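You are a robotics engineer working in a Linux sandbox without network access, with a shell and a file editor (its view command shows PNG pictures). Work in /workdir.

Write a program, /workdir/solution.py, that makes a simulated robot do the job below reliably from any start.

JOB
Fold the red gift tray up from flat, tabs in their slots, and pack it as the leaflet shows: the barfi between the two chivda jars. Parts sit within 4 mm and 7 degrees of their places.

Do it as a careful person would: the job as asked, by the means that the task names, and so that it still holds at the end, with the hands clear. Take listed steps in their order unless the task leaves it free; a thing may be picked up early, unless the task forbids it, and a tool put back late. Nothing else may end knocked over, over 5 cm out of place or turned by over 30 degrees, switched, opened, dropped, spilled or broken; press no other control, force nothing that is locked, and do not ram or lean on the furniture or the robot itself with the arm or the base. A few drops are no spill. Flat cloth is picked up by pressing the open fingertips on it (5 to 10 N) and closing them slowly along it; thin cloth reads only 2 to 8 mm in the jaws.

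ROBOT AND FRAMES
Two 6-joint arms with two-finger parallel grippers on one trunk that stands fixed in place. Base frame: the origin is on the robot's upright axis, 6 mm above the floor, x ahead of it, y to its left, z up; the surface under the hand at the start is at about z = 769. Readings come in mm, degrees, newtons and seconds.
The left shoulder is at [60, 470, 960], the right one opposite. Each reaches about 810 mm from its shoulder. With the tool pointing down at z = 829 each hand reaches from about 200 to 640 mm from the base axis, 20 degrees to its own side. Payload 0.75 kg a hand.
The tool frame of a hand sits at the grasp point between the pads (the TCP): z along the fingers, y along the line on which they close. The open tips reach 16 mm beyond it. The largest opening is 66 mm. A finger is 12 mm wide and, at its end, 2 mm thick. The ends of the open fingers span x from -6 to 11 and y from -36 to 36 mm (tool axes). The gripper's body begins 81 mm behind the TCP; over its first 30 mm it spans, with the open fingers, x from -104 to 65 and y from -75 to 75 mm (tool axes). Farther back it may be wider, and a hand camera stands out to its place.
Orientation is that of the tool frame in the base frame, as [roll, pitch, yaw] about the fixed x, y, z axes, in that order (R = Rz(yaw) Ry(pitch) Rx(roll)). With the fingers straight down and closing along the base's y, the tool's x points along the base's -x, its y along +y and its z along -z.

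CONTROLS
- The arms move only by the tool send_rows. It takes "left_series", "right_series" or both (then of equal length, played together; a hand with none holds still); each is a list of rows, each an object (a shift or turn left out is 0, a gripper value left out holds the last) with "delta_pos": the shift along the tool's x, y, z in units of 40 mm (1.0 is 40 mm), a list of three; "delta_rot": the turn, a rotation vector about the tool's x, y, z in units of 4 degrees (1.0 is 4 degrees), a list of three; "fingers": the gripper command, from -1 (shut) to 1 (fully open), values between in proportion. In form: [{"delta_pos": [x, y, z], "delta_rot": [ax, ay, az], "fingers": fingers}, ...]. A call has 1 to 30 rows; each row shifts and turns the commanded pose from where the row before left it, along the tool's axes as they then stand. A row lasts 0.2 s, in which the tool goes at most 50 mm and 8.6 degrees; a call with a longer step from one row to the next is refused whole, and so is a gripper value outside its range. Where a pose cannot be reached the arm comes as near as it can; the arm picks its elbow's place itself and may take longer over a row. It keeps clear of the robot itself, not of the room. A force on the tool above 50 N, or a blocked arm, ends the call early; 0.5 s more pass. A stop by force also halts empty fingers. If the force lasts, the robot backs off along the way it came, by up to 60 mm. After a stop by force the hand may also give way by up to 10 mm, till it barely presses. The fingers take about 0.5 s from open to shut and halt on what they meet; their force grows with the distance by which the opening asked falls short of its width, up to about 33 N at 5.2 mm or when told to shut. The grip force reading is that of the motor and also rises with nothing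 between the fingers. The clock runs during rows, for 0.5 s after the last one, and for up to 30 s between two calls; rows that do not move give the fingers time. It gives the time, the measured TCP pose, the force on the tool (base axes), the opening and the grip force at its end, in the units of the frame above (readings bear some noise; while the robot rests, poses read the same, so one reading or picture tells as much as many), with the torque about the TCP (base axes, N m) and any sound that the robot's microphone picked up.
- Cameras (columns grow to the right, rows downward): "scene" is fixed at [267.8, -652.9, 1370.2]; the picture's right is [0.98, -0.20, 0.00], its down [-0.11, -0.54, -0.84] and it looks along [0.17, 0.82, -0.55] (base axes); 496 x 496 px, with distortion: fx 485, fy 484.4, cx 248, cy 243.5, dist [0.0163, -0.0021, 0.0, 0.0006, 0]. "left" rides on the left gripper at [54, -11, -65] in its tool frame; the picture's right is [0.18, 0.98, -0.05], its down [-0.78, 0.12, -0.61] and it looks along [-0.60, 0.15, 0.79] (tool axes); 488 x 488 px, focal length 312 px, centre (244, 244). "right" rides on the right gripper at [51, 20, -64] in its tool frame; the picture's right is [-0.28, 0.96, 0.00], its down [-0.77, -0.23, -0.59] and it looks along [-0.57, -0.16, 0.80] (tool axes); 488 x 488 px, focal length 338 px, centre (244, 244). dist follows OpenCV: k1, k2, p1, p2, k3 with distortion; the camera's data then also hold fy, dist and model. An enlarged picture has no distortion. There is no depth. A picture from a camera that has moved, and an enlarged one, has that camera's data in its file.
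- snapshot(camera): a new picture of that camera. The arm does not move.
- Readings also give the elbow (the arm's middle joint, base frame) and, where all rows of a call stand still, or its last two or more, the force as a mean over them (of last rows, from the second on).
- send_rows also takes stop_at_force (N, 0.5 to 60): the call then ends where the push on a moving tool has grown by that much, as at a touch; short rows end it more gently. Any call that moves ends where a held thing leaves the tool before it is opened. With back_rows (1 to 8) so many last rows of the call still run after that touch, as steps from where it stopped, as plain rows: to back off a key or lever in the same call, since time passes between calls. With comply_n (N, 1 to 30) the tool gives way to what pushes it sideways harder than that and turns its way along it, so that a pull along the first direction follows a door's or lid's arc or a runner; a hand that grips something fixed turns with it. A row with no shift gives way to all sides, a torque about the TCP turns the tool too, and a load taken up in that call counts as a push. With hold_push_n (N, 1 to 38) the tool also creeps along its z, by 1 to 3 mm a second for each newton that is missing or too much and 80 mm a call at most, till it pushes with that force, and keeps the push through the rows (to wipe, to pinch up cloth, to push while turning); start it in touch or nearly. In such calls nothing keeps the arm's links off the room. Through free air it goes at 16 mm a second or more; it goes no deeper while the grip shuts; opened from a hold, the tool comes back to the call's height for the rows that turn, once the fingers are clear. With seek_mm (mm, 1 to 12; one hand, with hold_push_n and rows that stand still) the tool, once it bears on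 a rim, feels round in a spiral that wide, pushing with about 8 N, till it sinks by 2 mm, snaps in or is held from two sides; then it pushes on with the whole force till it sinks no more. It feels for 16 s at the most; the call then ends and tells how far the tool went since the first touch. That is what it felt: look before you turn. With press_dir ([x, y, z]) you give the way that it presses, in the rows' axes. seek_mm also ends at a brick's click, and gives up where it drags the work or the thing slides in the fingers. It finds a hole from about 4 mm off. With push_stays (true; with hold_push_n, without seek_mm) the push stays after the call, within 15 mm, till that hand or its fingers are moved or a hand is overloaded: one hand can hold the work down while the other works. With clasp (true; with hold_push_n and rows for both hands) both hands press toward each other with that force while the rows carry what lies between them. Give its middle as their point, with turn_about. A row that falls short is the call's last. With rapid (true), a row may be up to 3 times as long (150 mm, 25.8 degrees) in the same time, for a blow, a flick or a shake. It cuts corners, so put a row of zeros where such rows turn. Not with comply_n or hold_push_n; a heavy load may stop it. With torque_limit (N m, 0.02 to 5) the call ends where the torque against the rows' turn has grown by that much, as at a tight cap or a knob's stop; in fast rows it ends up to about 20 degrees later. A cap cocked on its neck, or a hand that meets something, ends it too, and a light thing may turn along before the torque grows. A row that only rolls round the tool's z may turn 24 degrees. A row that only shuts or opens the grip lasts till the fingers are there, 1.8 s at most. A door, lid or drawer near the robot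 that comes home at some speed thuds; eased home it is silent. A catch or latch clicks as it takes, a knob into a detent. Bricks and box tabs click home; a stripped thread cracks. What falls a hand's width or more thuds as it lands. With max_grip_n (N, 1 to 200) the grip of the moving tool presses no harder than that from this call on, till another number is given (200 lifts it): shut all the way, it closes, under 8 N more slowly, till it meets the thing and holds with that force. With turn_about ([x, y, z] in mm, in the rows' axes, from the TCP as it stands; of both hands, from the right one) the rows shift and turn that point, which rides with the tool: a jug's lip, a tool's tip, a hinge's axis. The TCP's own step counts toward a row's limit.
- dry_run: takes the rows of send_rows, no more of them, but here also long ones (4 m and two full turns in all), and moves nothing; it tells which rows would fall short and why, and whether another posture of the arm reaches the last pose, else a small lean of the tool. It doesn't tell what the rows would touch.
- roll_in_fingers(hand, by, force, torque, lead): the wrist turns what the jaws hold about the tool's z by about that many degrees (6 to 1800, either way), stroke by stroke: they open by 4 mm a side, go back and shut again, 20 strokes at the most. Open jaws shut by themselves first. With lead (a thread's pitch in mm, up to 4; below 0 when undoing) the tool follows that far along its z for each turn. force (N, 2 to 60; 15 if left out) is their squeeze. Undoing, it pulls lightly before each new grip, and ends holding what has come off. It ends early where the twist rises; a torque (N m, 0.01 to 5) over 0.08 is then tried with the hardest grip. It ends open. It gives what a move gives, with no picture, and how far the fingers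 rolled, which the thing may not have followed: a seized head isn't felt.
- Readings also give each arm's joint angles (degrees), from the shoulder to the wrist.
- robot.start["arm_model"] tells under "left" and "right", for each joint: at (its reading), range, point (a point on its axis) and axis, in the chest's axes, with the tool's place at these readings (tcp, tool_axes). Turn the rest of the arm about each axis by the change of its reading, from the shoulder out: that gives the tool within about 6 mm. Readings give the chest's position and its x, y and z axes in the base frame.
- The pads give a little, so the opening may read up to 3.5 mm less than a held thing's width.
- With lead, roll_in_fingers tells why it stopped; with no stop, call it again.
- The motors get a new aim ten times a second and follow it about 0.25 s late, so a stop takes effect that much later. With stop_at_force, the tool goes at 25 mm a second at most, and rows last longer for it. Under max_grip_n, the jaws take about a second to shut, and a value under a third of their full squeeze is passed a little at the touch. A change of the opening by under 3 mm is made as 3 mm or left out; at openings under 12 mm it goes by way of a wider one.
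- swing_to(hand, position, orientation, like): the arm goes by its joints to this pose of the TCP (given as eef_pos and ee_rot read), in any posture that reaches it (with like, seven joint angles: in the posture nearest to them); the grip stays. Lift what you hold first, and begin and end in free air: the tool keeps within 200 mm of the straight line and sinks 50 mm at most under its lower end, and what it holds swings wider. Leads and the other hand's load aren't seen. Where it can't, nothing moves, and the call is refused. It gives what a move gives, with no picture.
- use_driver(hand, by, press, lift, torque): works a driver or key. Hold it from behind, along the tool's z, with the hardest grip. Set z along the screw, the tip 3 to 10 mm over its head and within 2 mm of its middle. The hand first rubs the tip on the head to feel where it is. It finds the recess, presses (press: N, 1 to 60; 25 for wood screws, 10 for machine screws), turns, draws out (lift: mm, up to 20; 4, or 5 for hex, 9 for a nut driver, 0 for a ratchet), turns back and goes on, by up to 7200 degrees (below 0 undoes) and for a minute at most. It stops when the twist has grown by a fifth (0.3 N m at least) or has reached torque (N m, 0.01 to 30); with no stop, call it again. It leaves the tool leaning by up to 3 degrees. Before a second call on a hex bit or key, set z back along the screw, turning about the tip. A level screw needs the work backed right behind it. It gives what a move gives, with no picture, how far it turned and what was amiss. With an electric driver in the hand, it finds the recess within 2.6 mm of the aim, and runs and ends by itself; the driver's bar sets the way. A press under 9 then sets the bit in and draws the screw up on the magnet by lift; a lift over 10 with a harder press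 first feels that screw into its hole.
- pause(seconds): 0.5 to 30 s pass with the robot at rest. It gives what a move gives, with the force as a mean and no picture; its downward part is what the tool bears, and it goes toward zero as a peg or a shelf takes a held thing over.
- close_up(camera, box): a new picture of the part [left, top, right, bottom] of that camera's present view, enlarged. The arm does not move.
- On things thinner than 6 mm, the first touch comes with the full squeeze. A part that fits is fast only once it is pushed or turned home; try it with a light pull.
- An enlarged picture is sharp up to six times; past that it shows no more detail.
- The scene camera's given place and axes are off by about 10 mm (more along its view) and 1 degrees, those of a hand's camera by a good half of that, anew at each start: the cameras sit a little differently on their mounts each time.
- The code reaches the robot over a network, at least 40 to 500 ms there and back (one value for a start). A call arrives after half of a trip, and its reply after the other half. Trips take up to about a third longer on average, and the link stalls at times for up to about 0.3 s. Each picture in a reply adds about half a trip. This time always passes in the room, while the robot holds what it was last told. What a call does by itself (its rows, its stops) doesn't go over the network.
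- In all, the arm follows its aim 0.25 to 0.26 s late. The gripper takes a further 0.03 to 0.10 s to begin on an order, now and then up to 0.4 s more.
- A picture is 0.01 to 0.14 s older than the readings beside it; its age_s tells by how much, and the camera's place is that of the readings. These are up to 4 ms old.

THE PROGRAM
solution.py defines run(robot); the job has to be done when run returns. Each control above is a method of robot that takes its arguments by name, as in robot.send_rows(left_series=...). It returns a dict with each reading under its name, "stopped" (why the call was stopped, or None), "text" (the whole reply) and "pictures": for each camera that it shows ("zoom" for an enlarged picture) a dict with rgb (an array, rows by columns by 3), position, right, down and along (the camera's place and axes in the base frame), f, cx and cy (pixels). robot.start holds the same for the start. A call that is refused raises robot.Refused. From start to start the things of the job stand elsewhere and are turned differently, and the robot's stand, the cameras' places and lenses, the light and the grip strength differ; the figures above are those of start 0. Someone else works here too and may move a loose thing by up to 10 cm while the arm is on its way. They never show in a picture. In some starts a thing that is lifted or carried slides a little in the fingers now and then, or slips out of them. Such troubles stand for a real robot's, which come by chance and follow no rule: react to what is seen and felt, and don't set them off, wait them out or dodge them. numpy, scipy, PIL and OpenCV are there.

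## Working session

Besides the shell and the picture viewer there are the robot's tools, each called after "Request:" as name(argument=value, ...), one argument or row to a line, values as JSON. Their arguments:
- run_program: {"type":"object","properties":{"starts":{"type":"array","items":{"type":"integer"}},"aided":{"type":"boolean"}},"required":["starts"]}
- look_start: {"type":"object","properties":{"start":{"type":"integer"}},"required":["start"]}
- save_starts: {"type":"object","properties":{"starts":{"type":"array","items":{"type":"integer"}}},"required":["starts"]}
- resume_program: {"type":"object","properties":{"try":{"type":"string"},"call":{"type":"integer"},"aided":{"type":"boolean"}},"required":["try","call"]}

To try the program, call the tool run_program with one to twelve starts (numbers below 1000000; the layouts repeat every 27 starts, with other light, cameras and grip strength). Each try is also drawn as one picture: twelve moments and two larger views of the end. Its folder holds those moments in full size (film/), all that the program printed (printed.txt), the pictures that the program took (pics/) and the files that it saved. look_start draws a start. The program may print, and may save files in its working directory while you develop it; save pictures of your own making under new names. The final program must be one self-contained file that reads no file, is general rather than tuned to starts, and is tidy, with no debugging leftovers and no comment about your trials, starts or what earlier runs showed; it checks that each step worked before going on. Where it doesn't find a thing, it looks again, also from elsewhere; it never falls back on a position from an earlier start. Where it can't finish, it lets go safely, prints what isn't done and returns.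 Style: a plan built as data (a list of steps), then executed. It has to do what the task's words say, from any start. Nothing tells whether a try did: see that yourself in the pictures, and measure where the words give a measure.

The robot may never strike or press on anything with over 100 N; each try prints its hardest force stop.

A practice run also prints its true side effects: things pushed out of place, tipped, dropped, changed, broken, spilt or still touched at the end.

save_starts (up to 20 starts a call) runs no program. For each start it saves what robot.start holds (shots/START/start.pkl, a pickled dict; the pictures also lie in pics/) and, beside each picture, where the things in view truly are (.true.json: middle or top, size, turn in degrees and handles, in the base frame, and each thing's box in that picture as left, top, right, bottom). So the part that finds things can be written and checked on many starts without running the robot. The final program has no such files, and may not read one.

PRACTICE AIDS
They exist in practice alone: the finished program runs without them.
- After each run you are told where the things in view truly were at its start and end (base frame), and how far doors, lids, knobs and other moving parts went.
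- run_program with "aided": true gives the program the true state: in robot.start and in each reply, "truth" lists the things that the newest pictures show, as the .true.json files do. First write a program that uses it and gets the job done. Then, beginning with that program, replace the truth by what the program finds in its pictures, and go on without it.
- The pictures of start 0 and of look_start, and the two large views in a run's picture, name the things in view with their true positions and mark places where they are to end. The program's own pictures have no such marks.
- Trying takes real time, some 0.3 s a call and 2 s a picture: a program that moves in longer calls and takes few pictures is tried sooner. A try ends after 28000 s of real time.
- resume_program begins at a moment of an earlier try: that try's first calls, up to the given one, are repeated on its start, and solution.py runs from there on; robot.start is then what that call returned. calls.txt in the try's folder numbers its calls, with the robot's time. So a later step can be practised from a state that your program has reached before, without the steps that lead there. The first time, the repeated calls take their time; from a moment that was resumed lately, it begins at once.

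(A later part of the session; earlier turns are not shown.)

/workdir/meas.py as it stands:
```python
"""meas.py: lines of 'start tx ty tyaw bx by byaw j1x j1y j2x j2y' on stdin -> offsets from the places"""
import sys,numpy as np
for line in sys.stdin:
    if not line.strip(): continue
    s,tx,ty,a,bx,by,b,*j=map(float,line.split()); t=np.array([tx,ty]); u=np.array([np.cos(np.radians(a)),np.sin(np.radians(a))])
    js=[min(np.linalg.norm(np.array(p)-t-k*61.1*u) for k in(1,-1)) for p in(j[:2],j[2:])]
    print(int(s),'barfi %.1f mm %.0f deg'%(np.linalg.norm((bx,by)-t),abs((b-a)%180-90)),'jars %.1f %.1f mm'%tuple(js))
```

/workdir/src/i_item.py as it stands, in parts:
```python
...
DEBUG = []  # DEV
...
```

View /workdir/pics/end105.png

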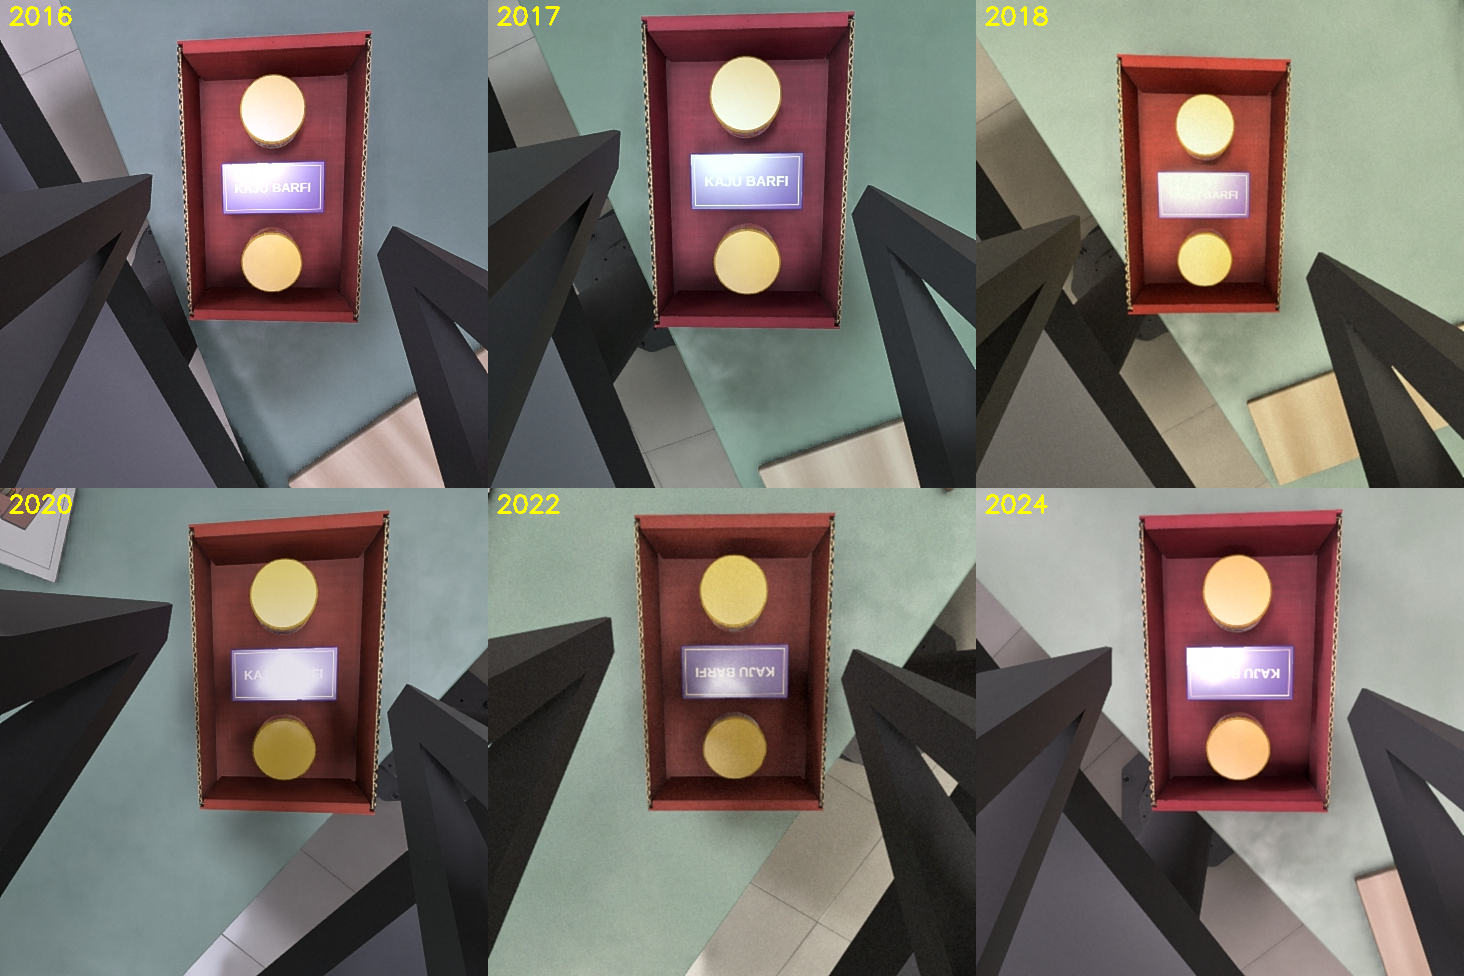

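Request:
run_program(
  starts=[2997,3000,3008,3009,3012,3014],
)

```text
start 2997: the program ran to its end; ended at 1473 s after 639 calls; force stops 0; side effects: none; picture: runs/106_start2997/film.png
truly, at the start (base frame, mm): gift tray middle [483.0, 211.0, 771.0], turned -60.0 degrees; barfi pack middle [573.0, -141.0, 796.0], turned 17.0 degrees; chivda jar middle [385.0, -188.0, 805.0], turned 149.0 degrees; chivda jar middle [486.0, -158.0, 805.0], turned -61.0 degrees; snack board middle [477.0, -167.0, 774.0], turned -65.0 degrees; gift tray right front ear middle [465.0, 44.0, 771.0], turned to 0.0 degrees (shut 90.0, open 0.0); gift tray front wall middle [396.0, 161.0, 771.0], turned to 0.0 degrees (shut 90.0, open 0.0); gift tray left front ear middle [329.0, 280.0, 771.0], turned to 0.0 degrees (shut 90.0, open 0.0); gift tray right inner wall middle [587.0, 29.0, 771.0], turned to 0.0 degrees (shut 90.0, open 0.0); gift tray right wall top middle [570.0, 59.0, 771.0], turned to 0.0 degrees (shut 90.0, open 0.0); gift tray right outer wall middle [553.0, 90.0, 771.0], turned to 0.0 degrees (shut 90.0, open 0.0); gift tray left outer wall middle [413.0, 332.0, 771.0], turned to 0.0 degrees (shut 90.0, open 0.0); gift tray left wall top middle [396.0, 363.0, 771.0], turned to 0.0 degrees (shut 90.0, open 0.0); press plunger middle [659.0, -298.0, 853.0], turned -23.0 degrees; gift tray left inner wall middle [379.0, 392.0, 771.0], turned to 0.0 degrees (shut 90.0, open 0.0); gift tray back wall middle [570.0, 261.0, 771.0], turned to 0.0 degrees (shut 90.0, open 0.0)
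truly, at the end (base frame, mm): gift tray middle [391.0, 150.0, 771.0], turned 78.0 degrees; barfi pack middle [391.0, 150.0, 788.0], turned -11.0 degrees; chivda jar middle [379.0, 90.0, 798.0], turned 135.0 degrees; chivda jar middle [403.0, 211.0, 798.0], turned -74.0 degrees; gift tray right wall top middle [412.0, 253.0, 833.0], turned to 93.6 degrees (shut 90.0, open 0.0); gift tray right back ear middle [375.0, 261.0, 801.0], turned to 89.6 degrees (shut 90.0, open 0.0); gift tray right outer wall middle [413.0, 256.0, 802.0], turned to 89.6 degrees (shut 90.0, open 0.0); gift tray right inner wall middle [411.0, 249.0, 802.0], turned to 85.8 degrees (shut 90.0, open 0.0); gift tray right front ear middle [450.0, 245.0, 801.0], turned to 89.6 degrees (shut 90.0, open 0.0); gift tray back wall middle [323.0, 164.0, 802.0], turned to 89.6 degrees (shut 90.0, open 0.0); gift tray front wall middle [458.0, 136.0, 802.0], turned to 89.3 degrees (shut 90.0, open 0.0); gift tray left wall top middle [369.0, 47.0, 833.0], turned to 94.1 degrees (shut 90.0, open 0.0); gift tray left inner wall middle [370.0, 51.0, 802.0], turned to 85.2 degrees (shut 90.0, open 0.0); gift tray left outer wall middle [368.0, 44.0, 802.0], turned to 89.6 degrees (shut 90.0, open 0.0)
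truly, parts that move: gift tray right front ear turns from 90 (shut) to 0 (open) degrees: 0 at the start, -12.1 to 127 on the way, 89.6 at the end; gift tray front wall turns from 90 (shut) to 0 (open) degrees: 0 at the start, 0 to 140.6 on the way, 89.3 at the end; gift tray left front ear turns from 90 (shut) to 0 (open) degrees: 0 at the start, -12.1 to 126.2 on the way, 89.6 at the end; gift tray right inner wall turns from 90 (shut) to 0 (open) degrees: 0 at the start, -0.1 to 136.8 on the way, 85.8 at the end; gift tray right wall top turns from 90 (shut) to 0 (open) degrees: 0 at the start, -1.4 to 95.1 on the way, 93.6 at the end; gift tray right outer wall turns from 90 (shut) to 0 (open) degrees: 0 at the start, -0.1 to 90.5 on the way, 89.6 at the end; gift tray left outer wall turns from 90 (shut) to 0 (open) degrees: 0 at the start, -0.1 to 93.5 on the way, 89.6 at the end; gift tray left wall top turns from 90 (shut) to 0 (open) degrees: 0 at the start, -0.3 to 95.1 on the way, 94.1 at the end
The tray is folded and packed.

start 3000: the program ran to its end; ended at 1317 s after 666 calls; force stops 0; side effects: none; picture: runs/106_start3000/film.png
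truly, at the start (base frame, mm): gift tray middle [374.0, 204.0, 729.0], turned -81.0 degrees; barfi pack middle [502.0, -153.0, 754.0], turned -178.0 degrees; chivda jar middle [320.0, -140.0, 764.0], turned 36.0 degrees; chivda jar middle [393.0, -166.0, 764.0], turned -110.0 degrees; gift tray right front ear middle [299.0, 53.0, 729.0], turned to 0.0 degrees (shut 90.0, open 0.0); gift tray right outer wall middle [397.0, 66.0, 729.0], turned to 0.0 degrees (shut 90.0, open 0.0); gift tray front wall middle [275.0, 187.0, 729.0], turned to 0.0 degrees (shut 90.0, open 0.0); snack board middle [395.0, -151.0, 733.0], turned -95.0 degrees; gift tray right wall top middle [403.0, 31.0, 729.0], turned to 0.0 degrees (shut 90.0, open 0.0); gift tray right inner wall middle [408.0, -3.0, 729.0], turned to 0.0 degrees (shut 90.0, open 0.0); gift tray right back ear middle [494.0, 86.0, 729.0], turned to 0.0 degrees (shut 90.0, open 0.0); gift tray back wall middle [474.0, 220.0, 729.0], turned to 0.0 degrees (shut 90.0, open 0.0); gift tray left front ear middle [254.0, 322.0, 729.0], turned to 0.0 degrees (shut 90.0, open 0.0); gift tray left outer wall middle [352.0, 342.0, 729.0], turned to 0.0 degrees (shut 90.0, open 0.0); gift tray left wall top middle [346.0, 376.0, 729.0], turned to 0.0 degrees (shut 90.0, open 0.0); gift tray left back ear middle [450.0, 354.0, 729.0], turned to 0.0 degrees (shut 90.0, open 0.0)
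truly, at the end (base frame, mm): gift tray middle [346.0, 241.0, 729.0], turned 83.0 degrees; barfi pack middle [347.0, 242.0, 747.0], turned 173.0 degrees; chivda jar middle [353.0, 302.0, 756.0], turned 6.0 degrees; chivda jar middle [337.0, 179.0, 756.0], turned -79.0 degrees; gift tray right back ear middle [322.0, 351.0, 760.0], turned to 89.6 degrees (shut 90.0, open 0.0); gift tray right wall top middle [360.0, 346.0, 792.0], turned to 93.7 degrees (shut 90.0, open 0.0); gift tray back wall middle [278.0, 250.0, 761.0], turned to 89.3 degrees (shut 90.0, open 0.0); gift tray right outer wall middle [360.0, 349.0, 761.0], turned to 89.6 degrees (shut 90.0, open 0.0); gift tray right inner wall middle [359.0, 342.0, 761.0], turned to 85.6 degrees (shut 90.0, open 0.0); gift tray right front ear middle [398.0, 341.0, 760.0], turned to 89.6 degrees (shut 90.0, open 0.0); snack board middle [395.0, -151.0, 733.0], turned -95.0 degrees; gift tray left back ear middle [295.0, 142.0, 760.0], turned to 89.6 degrees (shut 90.0, open 0.0); gift tray left wall top middle [333.0, 137.0, 792.0], turned to 93.9 degrees (shut 90.0, open 0.0); gift tray left inner wall middle [333.0, 141.0, 761.0], turned to 85.5 degrees (shut 90.0, open 0.0); gift tray front wall middle [415.0, 233.0, 761.0], turned to 89.3 degrees (shut 90.0, open 0.0); gift tray left outer wall middle [332.0, 134.0, 761.0], turned to 89.6 degrees (shut 90.0, open 0.0)
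truly, parts that move: gift tray right front ear turns from 90 (shut) to 0 (open) degrees: 0 at the start, -25.9 to 140.7 on the way, 89.6 at the end; gift tray right outer wall turns from 90 (shut) to 0 (open) degrees: 0 at the start, -0.1 to 90.5 on the way, 89.6 at the end; gift tray front wall turns from 90 (shut) to 0 (open) degrees: 0 at the start, 0 to 146.3 on the way, 89.3 at the end; gift tray right wall top turns from 90 (shut) to 0 (open) degrees: 0 at the start, -0.4 to 95.1 on the way, 93.7 at the end; gift tray right inner wall turns from 90 (shut) to 0 (open) degrees: 0 at the start, 0 to 140.1 on the way, 85.6 at the end; gift tray right back ear turns from 90 (shut) to 0 (open) degrees: 0 at the start, -8.3 to 125.4 on the way, 89.6 at the end; gift tray back wall turns from 90 (shut) to 0 (open) degrees: 0 at the start, 0 to 141 on the way, 89.3 at the end; gift tray left front ear turns from 90 (shut) to 0 (open) degrees: 0 at the start, -25.9 to 140.1 on the way, 89.6 at the end
The tray is folded and packed.

start 3008: the program ran to its end; ended at 1335 s after 605 calls; force stops 0; side effects: none; picture: runs/106_start3008/film.png
truly, at the start (base frame, mm): gift tray middle [406.0, 152.0, 753.0], turned -93.0 degrees; barfi pack middle [543.0, -216.0, 777.0], turned -152.0 degrees; chivda jar middle [364.0, -210.0, 787.0], turned 124.0 degrees; chivda jar middle [440.0, -227.0, 787.0], turned -78.0 degrees; snack board middle [441.0, -240.0, 757.0], turned -86.0 degrees; gift tray right front ear middle [301.0, 21.0, 753.0], turned to 0.0 degrees (shut 90.0, open 0.0); gift tray front wall middle [305.0, 157.0, 753.0], turned to 0.0 degrees (shut 90.0, open 0.0); gift tray right outer wall middle [400.0, 13.0, 753.0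], turned to 0.0 degrees (shut 90.0, open 0.0); gift tray right wall top middle [398.0, -22.0, 753.0], turned to 0.0 degrees (shut 90.0, open 0.0); gift tray right inner wall middle [397.0, -57.0, 753.0], turned to 0.0 degrees (shut 90.0, open 0.0); gift tray left front ear middle [313.0, 293.0, 753.0], turned to 0.0 degrees (shut 90.0, open 0.0); gift tray right back ear middle [499.0, 12.0, 753.0], turned to 0.0 degrees (shut 90.0, open 0.0); gift tray back wall middle [506.0, 148.0, 753.0], turned to 0.0 degrees (shut 90.0, open 0.0); gift tray left outer wall middle [412.0, 292.0, 753.0], turned to 0.0 degrees (shut 90.0, open 0.0); gift tray left wall top middle [414.0, 327.0, 753.0], turned to 0.0 degrees (shut 90.0, open 0.0); gift tray left back ear middle [511.0, 284.0, 753.0], turned to 0.0 degrees (shut 90.0, open 0.0)
truly, at the end (base frame, mm): gift tray middle [366.0, 123.0, 753.0], turned 71.0 degrees; barfi pack middle [366.0, 124.0, 771.0], turned -19.0 degrees; chivda jar middle [386.0, 180.0, 780.0], turned -177.0 degrees; chivda jar middle [346.0, 65.0, 780.0], turned -24.0 degrees; snack board middle [441.0, -240.0, 757.0], turned -86.0 degrees; gift tray right wall top middle [400.0, 223.0, 816.0], turned to 93.5 degrees (shut 90.0, open 0.0); gift tray back wall middle [300.0, 146.0, 785.0], turned to 89.6 degrees (shut 90.0, open 0.0); gift tray right outer wall middle [401.0, 226.0, 785.0], turned to 89.6 degrees (shut 90.0, open 0.0); gift tray right inner wall middle [399.0, 219.0, 785.0], turned to 85.8 degrees (shut 90.0, open 0.0)
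truly, parts that move: gift tray right front ear turns from 90 (shut) to 0 (open) degrees: 0 at the start, -14.7 to 127.6 on the way, 89.6 at the end; gift tray front wall turns from 90 (shut) to 0 (open) degrees: 0 at the start, 0 to 142.1 on the way, 89.3 at the end; gift tray right outer wall turns from 90 (shut) to 0 (open) degrees: 0 at the start, -0.2 to 90.5 on the way, 89.6 at the end; gift tray right wall top turns from 90 (shut) to 0 (open) degrees: 0 at the start, -0.4 to 95.1 on the way, 93.5 at the end; gift tray right inner wall turns from 90 (shut) to 0 (open) degrees: 0 at the start, -0.1 to 136.9 on the way, 85.8 at the end; gift tray left front ear turns from 90 (shut) to 0 (open) degrees: 0 at the start, -16.6 to 133.2 on the way, 89.6 at the end; gift tray right back ear turns from 90 (shut) to 0 (open) degrees: 0 at the start, -8.5 to 133.3 on the way, 89.6 at the end; gift tray back wall turns from 90 (shut) to 0 (open) degrees: 0 at the start, 0 to 139.2 on the way, 89.6 at the end
Trouble while trying to raise the other long wall: the tray is not as expected.
Trouble while trying to close the other end, tabs in their slots: the right hand was stopped: right hand out of reach, approached as far as the arm can.
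The tray is folded and packed.

start 3009: the program ran to its end; ended at 1173 s after 552 calls; force stops 0; side effects: none; picture: runs/106_start3009/film.png
truly, at the start (base frame, mm): gift tray middle [523.0, 208.0, 794.0], turned -72.0 degrees; barfi pack middle [663.0, -115.0, 818.0], turned -134.0 degrees; chivda jar middle [460.0, -116.0, 828.0], turned 102.0 degrees; chivda jar middle [566.0, -144.0, 828.0], turned -145.0 degrees; gift tray front wall middle [428.0, 176.0, 794.0], turned to 0.0 degrees (shut 90.0, open 0.0); gift tray right front ear middle [472.0, 47.0, 794.0], turned to 0.0 degrees (shut 90.0, open 0.0); gift tray left front ear middle [386.0, 305.0, 794.0], turned to 0.0 degrees (shut 90.0, open 0.0); gift tray right outer wall middle [568.0, 75.0, 794.0], turned to 0.0 degrees (shut 90.0, open 0.0); gift tray left outer wall middle [479.0, 340.0, 794.0], turned to 0.0 degrees (shut 90.0, open 0.0); gift tray right wall top middle [579.0, 42.0, 794.0], turned to 0.0 degrees (shut 90.0, open 0.0); gift tray left wall top middle [468.0, 373.0, 794.0], turned to 0.0 degrees (shut 90.0, open 0.0); gift tray right inner wall middle [590.0, 9.0, 794.0], turned to 0.0 degrees (shut 90.0, open 0.0); gift tray left inner wall middle [457.0, 406.0, 794.0], turned to 0.0 degrees (shut 90.0, open 0.0)
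truly, at the end (base frame, mm): gift tray middle [424.0, 231.0, 794.0], turned 76.0 degrees; barfi pack middle [421.0, 231.0, 811.0], turned 166.0 degrees; chivda jar middle [438.0, 291.0, 821.0], turned 98.0 degrees; chivda jar middle [409.0, 173.0, 821.0], turned -163.0 degrees; gift tray back wall middle [356.0, 248.0, 825.0], turned to 89.6 degrees (shut 90.0, open 0.0); gift tray left wall top middle [398.0, 129.0, 856.0], turned to 94.4 degrees (shut 90.0, open 0.0); gift tray left inner wall middle [399.0, 133.0, 825.0], turned to 84.9 degrees (shut 90.0, open 0.0); gift tray left outer wall middle [397.0, 126.0, 825.0], turned to 89.6 degrees (shut 90.0, open 0.0); gift tray right wall top middle [449.0, 333.0, 856.0], turned to 93.6 degrees (shut 90.0, open 0.0); gift tray right inner wall middle [448.0, 330.0, 825.0], turned to 85.7 degrees (shut 90.0, open 0.0); gift tray right outer wall middle [450.0, 337.0, 825.0], turned to 89.6 degrees (shut 90.0, open 0.0); gift tray front wall middle [491.0, 215.0, 825.0], turned to 89.3 degrees (shut 90.0, open 0.0)
truly, parts that move: gift tray front wall turns from 90 (shut) to 0 (open) degrees: 0 at the start, 0 to 144.2 on the way, 89.3 at the end; gift tray right front ear turns from 90 (shut) to 0 (open) degrees: 0 at the start, -19.8 to 134 on the way, 89.6 at the end; gift tray left front ear turns from 90 (shut) to 0 (open) degrees: 0 at the start, -19.8 to 133 on the way, 89.6 at the end; gift tray right outer wall turns from 90 (shut) to 0 (open) degrees: 0 at the start, -0.3 to 90.5 on the way, 89.6 at the end; gift tray left outer wall turns from 90 (shut) to 0 (open) degrees: 0 at the start, -0.1 to 93.3 on the way, 89.6 at the end; gift tray right wall top turns from 90 (shut) to 0 (open) degrees: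 0 at the start, -0.1 to 95.1 on the way, 93.6 at the end; gift tray left wall top turns from 90 (shut) to 0 (open) degrees: 0 at the start, -0.4 to 95.2 on the way, 94.4 at the end; gift tray right inner wall turns from 90 (shut) to 0 (open) degrees: 0 at the start, 0 to 134.2 on the way, 85.7 at the end
The tray is folded and packed.

start 3012: the program ran to its end; ended at 1076 s after 579 calls; force stops 0; side effects: none; picture: runs/106_start3012/film.png
truly, at the start (base frame, mm): gift tray middle [485.0, 193.0, 757.0], turned -86.0 degrees; barfi pack middle [569.0, -113.0, 782.0], turned 26.0 degrees; chivda jar middle [393.0, -209.0, 791.0], turned 164.0 degrees; chivda jar middle [465.0, -155.0, 791.0], turned 149.0 degrees; snack board middle [451.0, -160.0, 761.0], turned -76.0 degrees; gift tray right front ear middle [396.0, 50.0, 757.0], turned to 0.0 degrees (shut 90.0, open 0.0); gift tray front wall middle [384.0, 185.0, 757.0], turned to 0.0 degrees (shut 90.0, open 0.0); gift tray right outer wall middle [495.0, 53.0, 757.0], turned to 0.0 degrees (shut 90.0, open 0.0); gift tray right wall top middle [497.0, 18.0, 757.0], turned to 0.0 degrees (shut 90.0, open 0.0); gift tray right inner wall middle [500.0, -16.0, 757.0], turned to 0.0 degrees (shut 90.0, open 0.0); gift tray left front ear middle [376.0, 321.0, 757.0], turned to 0.0 degrees (shut 90.0, open 0.0); kitchen roll middle [649.0, -371.0, 870.0], turned -1.0 degrees; gift tray right back ear middle [594.0, 64.0, 757.0], turned to 0.0 degrees (shut 90.0, open 0.0); gift tray back wall middle [585.0, 200.0, 757.0], turned to 0.0 degrees (shut 90.0, open 0.0); gift tray left outer wall middle [475.0, 332.0, 757.0], turned to 0.0 degrees (shut 90.0, open 0.0); gift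 tray left wall top middle [472.0, 367.0, 757.0], turned to 0.0 degrees (shut 90.0, open 0.0)
truly, at the end (base frame, mm): gift tray middle [395.0, 156.0, 757.0], turned 90.0 degrees; barfi pack middle [396.0, 155.0, 774.0], turned 0.0 degrees; chivda jar middle [394.0, 95.0, 784.0], turned 176.0 degrees; chivda jar middle [394.0, 216.0, 784.0], turned -105.0 degrees; gift tray right wall top middle [394.0, 261.0, 820.0], turned to 93.7 degrees (shut 90.0, open 0.0); snack board middle [451.0, -160.0, 761.0], turned -76.0 degrees; gift tray right outer wall middle [394.0, 264.0, 789.0], turned to 89.6 degrees (shut 90.0, open 0.0); kitchen roll middle [649.0, -371.0, 870.0], turned -1.0 degrees; gift tray right inner wall middle [394.0, 257.0, 788.0], turned to 85.6 degrees (shut 90.0, open 0.0); gift tray back wall middle [325.0, 155.0, 789.0], turned to 89.9 degrees (shut 90.0, open 0.0)
truly, parts that move: gift tray right front ear turns from 90 (shut) to 0 (open) degrees: 0 at the start, -23.6 to 132.5 on the way, 89.6 at the end; gift tray front wall turns from 90 (shut) to 0 (open) degrees: 0 at the start, 0 to 145.9 on the way, 89.3 at the end; gift tray right outer wall turns from 90 (shut) to 0 (open) degrees: 0 at the start, -0.1 to 90.5 on the way, 89.6 at the end; gift tray right wall top turns from 90 (shut) to 0 (open) degrees: 0 at the start, -0.4 to 95.1 on the way, 93.7 at the end; gift tray right inner wall turns from 90 (shut) to 0 (open) degrees: 0 at the start, -0.1 to 141 on the way, 85.6 at the end; gift tray left front ear turns from 90 (shut) to 0 (open) degrees: 0 at the start, -23.6 to 133.9 on the way, 89.6 at the end; gift tray right back ear turns from 90 (shut) to 0 (open) degrees: 0 at the start, -15.7 to 120.4 on the way, 89.6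 at the end; gift tray back wall turns from 90 (shut) to 0 (open) degrees: 0 at the start, 0 to 144.1 on the way, 89.9 at the end
The tray is folded and packed.

start 3014: the program ran to its end; ended at 1244 s after 677 calls; force stops 0; side effects: none; picture: runs/106_start3014/film.png
truly, at the start (base frame, mm): gift tray middle [482.0, 194.0, 753.0], turned -91.0 degrees; barfi pack middle [560.0, -170.0, 778.0], turned 130.0 degrees; chivda jar middle [363.0, -205.0, 788.0], turned -173.0 degrees; chivda jar middle [454.0, -179.0, 788.0], turned 179.0 degrees; gift tray right front ear middle [381.0, 60.0, 753.0], turned to 0.0 degrees (shut 90.0, open 0.0); snack board middle [470.0, -195.0, 757.0], turned -80.0 degrees; gift tray front wall middle [382.0, 196.0, 753.0], turned to 0.0 degrees (shut 90.0, open 0.0); gift tray right outer wall middle [480.0, 54.0, 753.0], turned to 0.0 degrees (shut 90.0, open 0.0); gift tray right wall top middle [480.0, 19.0, 753.0], turned to 0.0 degrees (shut 90.0, open 0.0); gift tray right inner wall middle [480.0, -15.0, 753.0], turned to 0.0 degrees (shut 90.0, open 0.0); gift tray right back ear middle [580.0, 57.0, 753.0], turned to 0.0 degrees (shut 90.0, open 0.0); gift tray left front ear middle [385.0, 332.0, 753.0], turned to 0.0 degrees (shut 90.0, open 0.0); gift tray back wall middle [583.0, 193.0, 753.0], turned to 0.0 degrees (shut 90.0, open 0.0); gift tray left outer wall middle [484.0, 334.0, 753.0], turned to 0.0 degrees (shut 90.0, open 0.0); gift tray left wall top middle [485.0, 369.0, 753.0], turned to 0.0 degrees (shut 90.0, open 0.0); gift tray left back ear middle [584.0, 329.0, 753.0], turned to 0.0 degrees (shut 90.0, open 0.0)
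truly, at the end (base frame, mm): gift tray middle [419.0, 140.0, 753.0], turned 115.0 degrees; barfi pack middle [420.0, 141.0, 771.0], turned -155.0 degrees; chivda jar middle [446.0, 85.0, 780.0], turned -178.0 degrees; chivda jar middle [394.0, 197.0, 780.0], turned 167.0 degrees; gift tray right wall top middle [374.0, 235.0, 816.0], turned to 93.6 degrees (shut 90.0, open 0.0); gift tray right outer wall middle [372.0, 238.0, 785.0], turned to 89.6 degrees (shut 90.0, open 0.0); gift tray right inner wall middle [376.0, 232.0, 785.0], turned to 85.7 degrees (shut 90.0, open 0.0); gift tray back wall middle [356.0, 110.0, 785.0], turned to 89.4 degrees (shut 90.0, open 0.0); gift tray front wall middle [482.0, 170.0, 785.0], turned to 89.3 degrees (shut 90.0, open 0.0); gift tray left wall top middle [464.0, 45.0, 816.0], turned to 94.0 degrees (shut 90.0, open 0.0)
truly, parts that move: gift tray right front ear turns from 90 (shut) to 0 (open) degrees: 0 at the start, -19.2 to 133.4 on the way, 89.6 at the end; gift tray front wall turns from 90 (shut) to 0 (open) degrees: 0 at the start, 0 to 143.5 on the way, 89.3 at the end; gift tray right outer wall turns from 90 (shut) to 0 (open) degrees: 0 at the start, -0.1 to 90.5 on the way, 89.6 at the end; gift tray right wall top turns from 90 (shut) to 0 (open) degrees: 0 at the start, -1.9 to 95.1 on the way, 93.6 at the end; gift tray right inner wall turns from 90 (shut) to 0 (open) degrees: 0 at the start, 0 to 138.9 on the way, 85.7 at the end; gift tray right back ear turns from 90 (shut) to 0 (open) degrees: 0 at the start, -11.1 to 125.9 on the way, 89.6 at the end; gift tray left front ear turns from 90 (shut) to 0 (open) degrees: 0 at the start, -19.2 to 133.7 on the way, 89.6 at the end; gift tray back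 wall turns from 90 (shut) to 0 (open) degrees: 0 at the start, 0 to 142.4 on the way, 89.4 at the end
Trouble while trying to put the barfi in the middle: the left hand was stopped: stopped in row 6 (left hand): the held thing left the tool; the commanded pose is now the measured one.
The tray is folded and packed.
```

```bash
cd /workdir && python3 meas.py <<'E'
2997 391 150 78 391 150 -11 379 90 403 211
3000 346 241 83 347 242 173 353 302 337 179
3008 366 123 71 366 124 -19 386 180 346 65
3009 424 231 76 421 231 166 438 291 409 173
3012 395 156 90 396 155 0 394 95 394 216
3014 419 140 115 420 141 -155 446 85 394 197
E
python3 - <<'E'
import glob,cv2,numpy as np
ims=[]
for d in sorted(glob.glob('runs/106_*')):
    f=max(glob.glob(d+'/pics/*left.png'),key=lambda f:int(f.split('/')[-1].split('_')[0])); im=cv2.resize(cv2.imread(f),(420,420))
    cv2.putText(im,d[-4:],(8,24),0,0.8,(0,255,255),2); ims.append(im)
cv2.imwrite('pics/end106.png',np.vstack([np.hstack(ims[:3]),np.hstack(ims[3:])]))
E
cmp solution.py runs/106_start3014/solution.py && cmp solution.py old/final_104.py && echo "final file unchanged"; python3 -m pyflakes solution.py; grep -c "DEV\|DEBUG\|truth\|pickle\|open(" solution.py; grep -n "print(" solution.py
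```

```text
2997 barfi 0.0 mm 1 deg jars 0.7 1.4 mm
3000 barfi 1.4 mm 0 deg jars 0.6 2.1 mm
3008 barfi 1.0 mm 0 deg jars 0.8 0.3 mm
3009 barfi 3.0 mm 0 deg jars 1.1 1.3 mm
3012 barfi 1.4 mm 0 deg jars 1.0 1.5 mm
3014 barfi 1.4 mm 0 deg jars 1.2 1.8 mm
final file unchanged
0
2076:            print(f"Trouble while trying to {step.name}: {trouble}.")
2089:        print("Not done: " + "; ".join(step.name for step in left) + "." if left else "The tray is folded and packed.")
python3.13: No module named pyflakes
```

View /workdir/pics/end106.png

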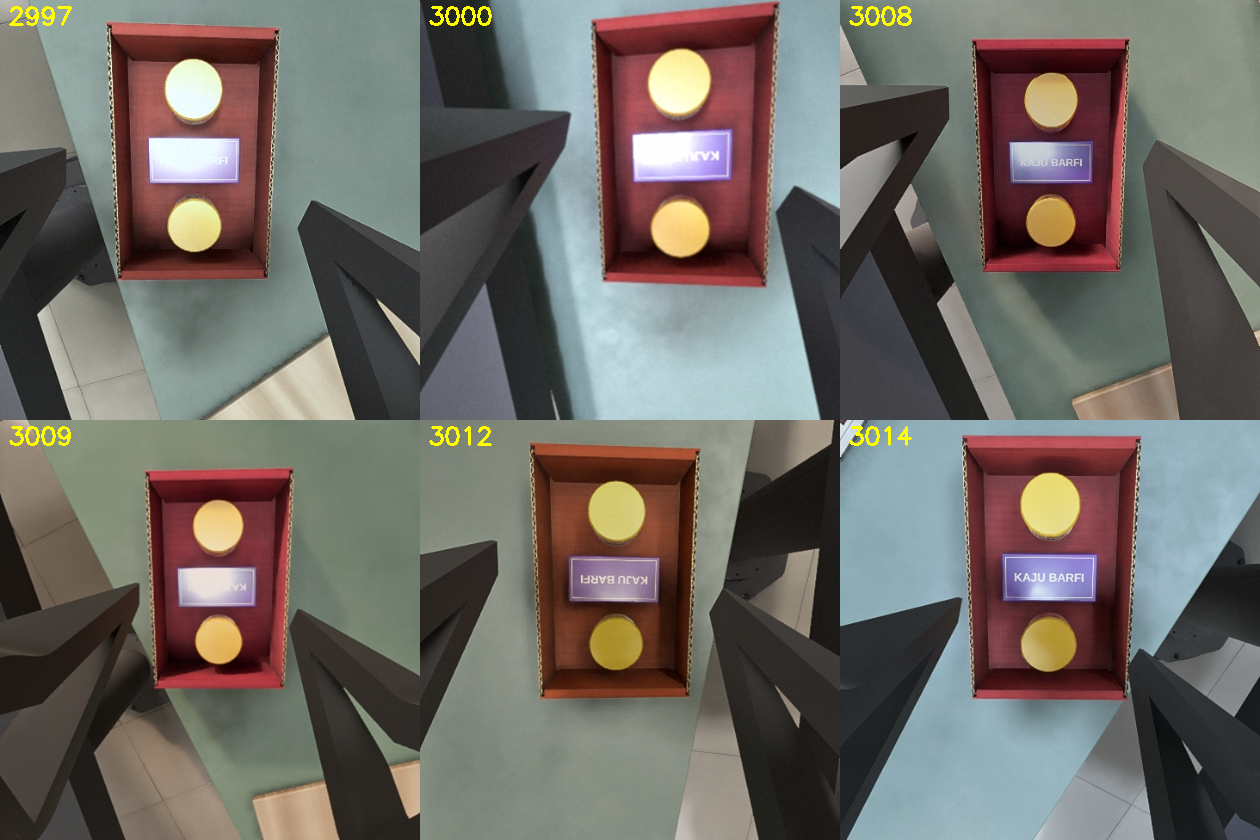

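```bash
cd /workdir && cmp solution.py old/final_104.py && echo identical && python3 -m py_compile solution.py && echo compiles && wc -l solution.py && grep -nE "open\(|truth|DEV|pickle|imwrite|\.save\(" solution.py | head
```

```text
identical
compiles
2093 solution.py
```

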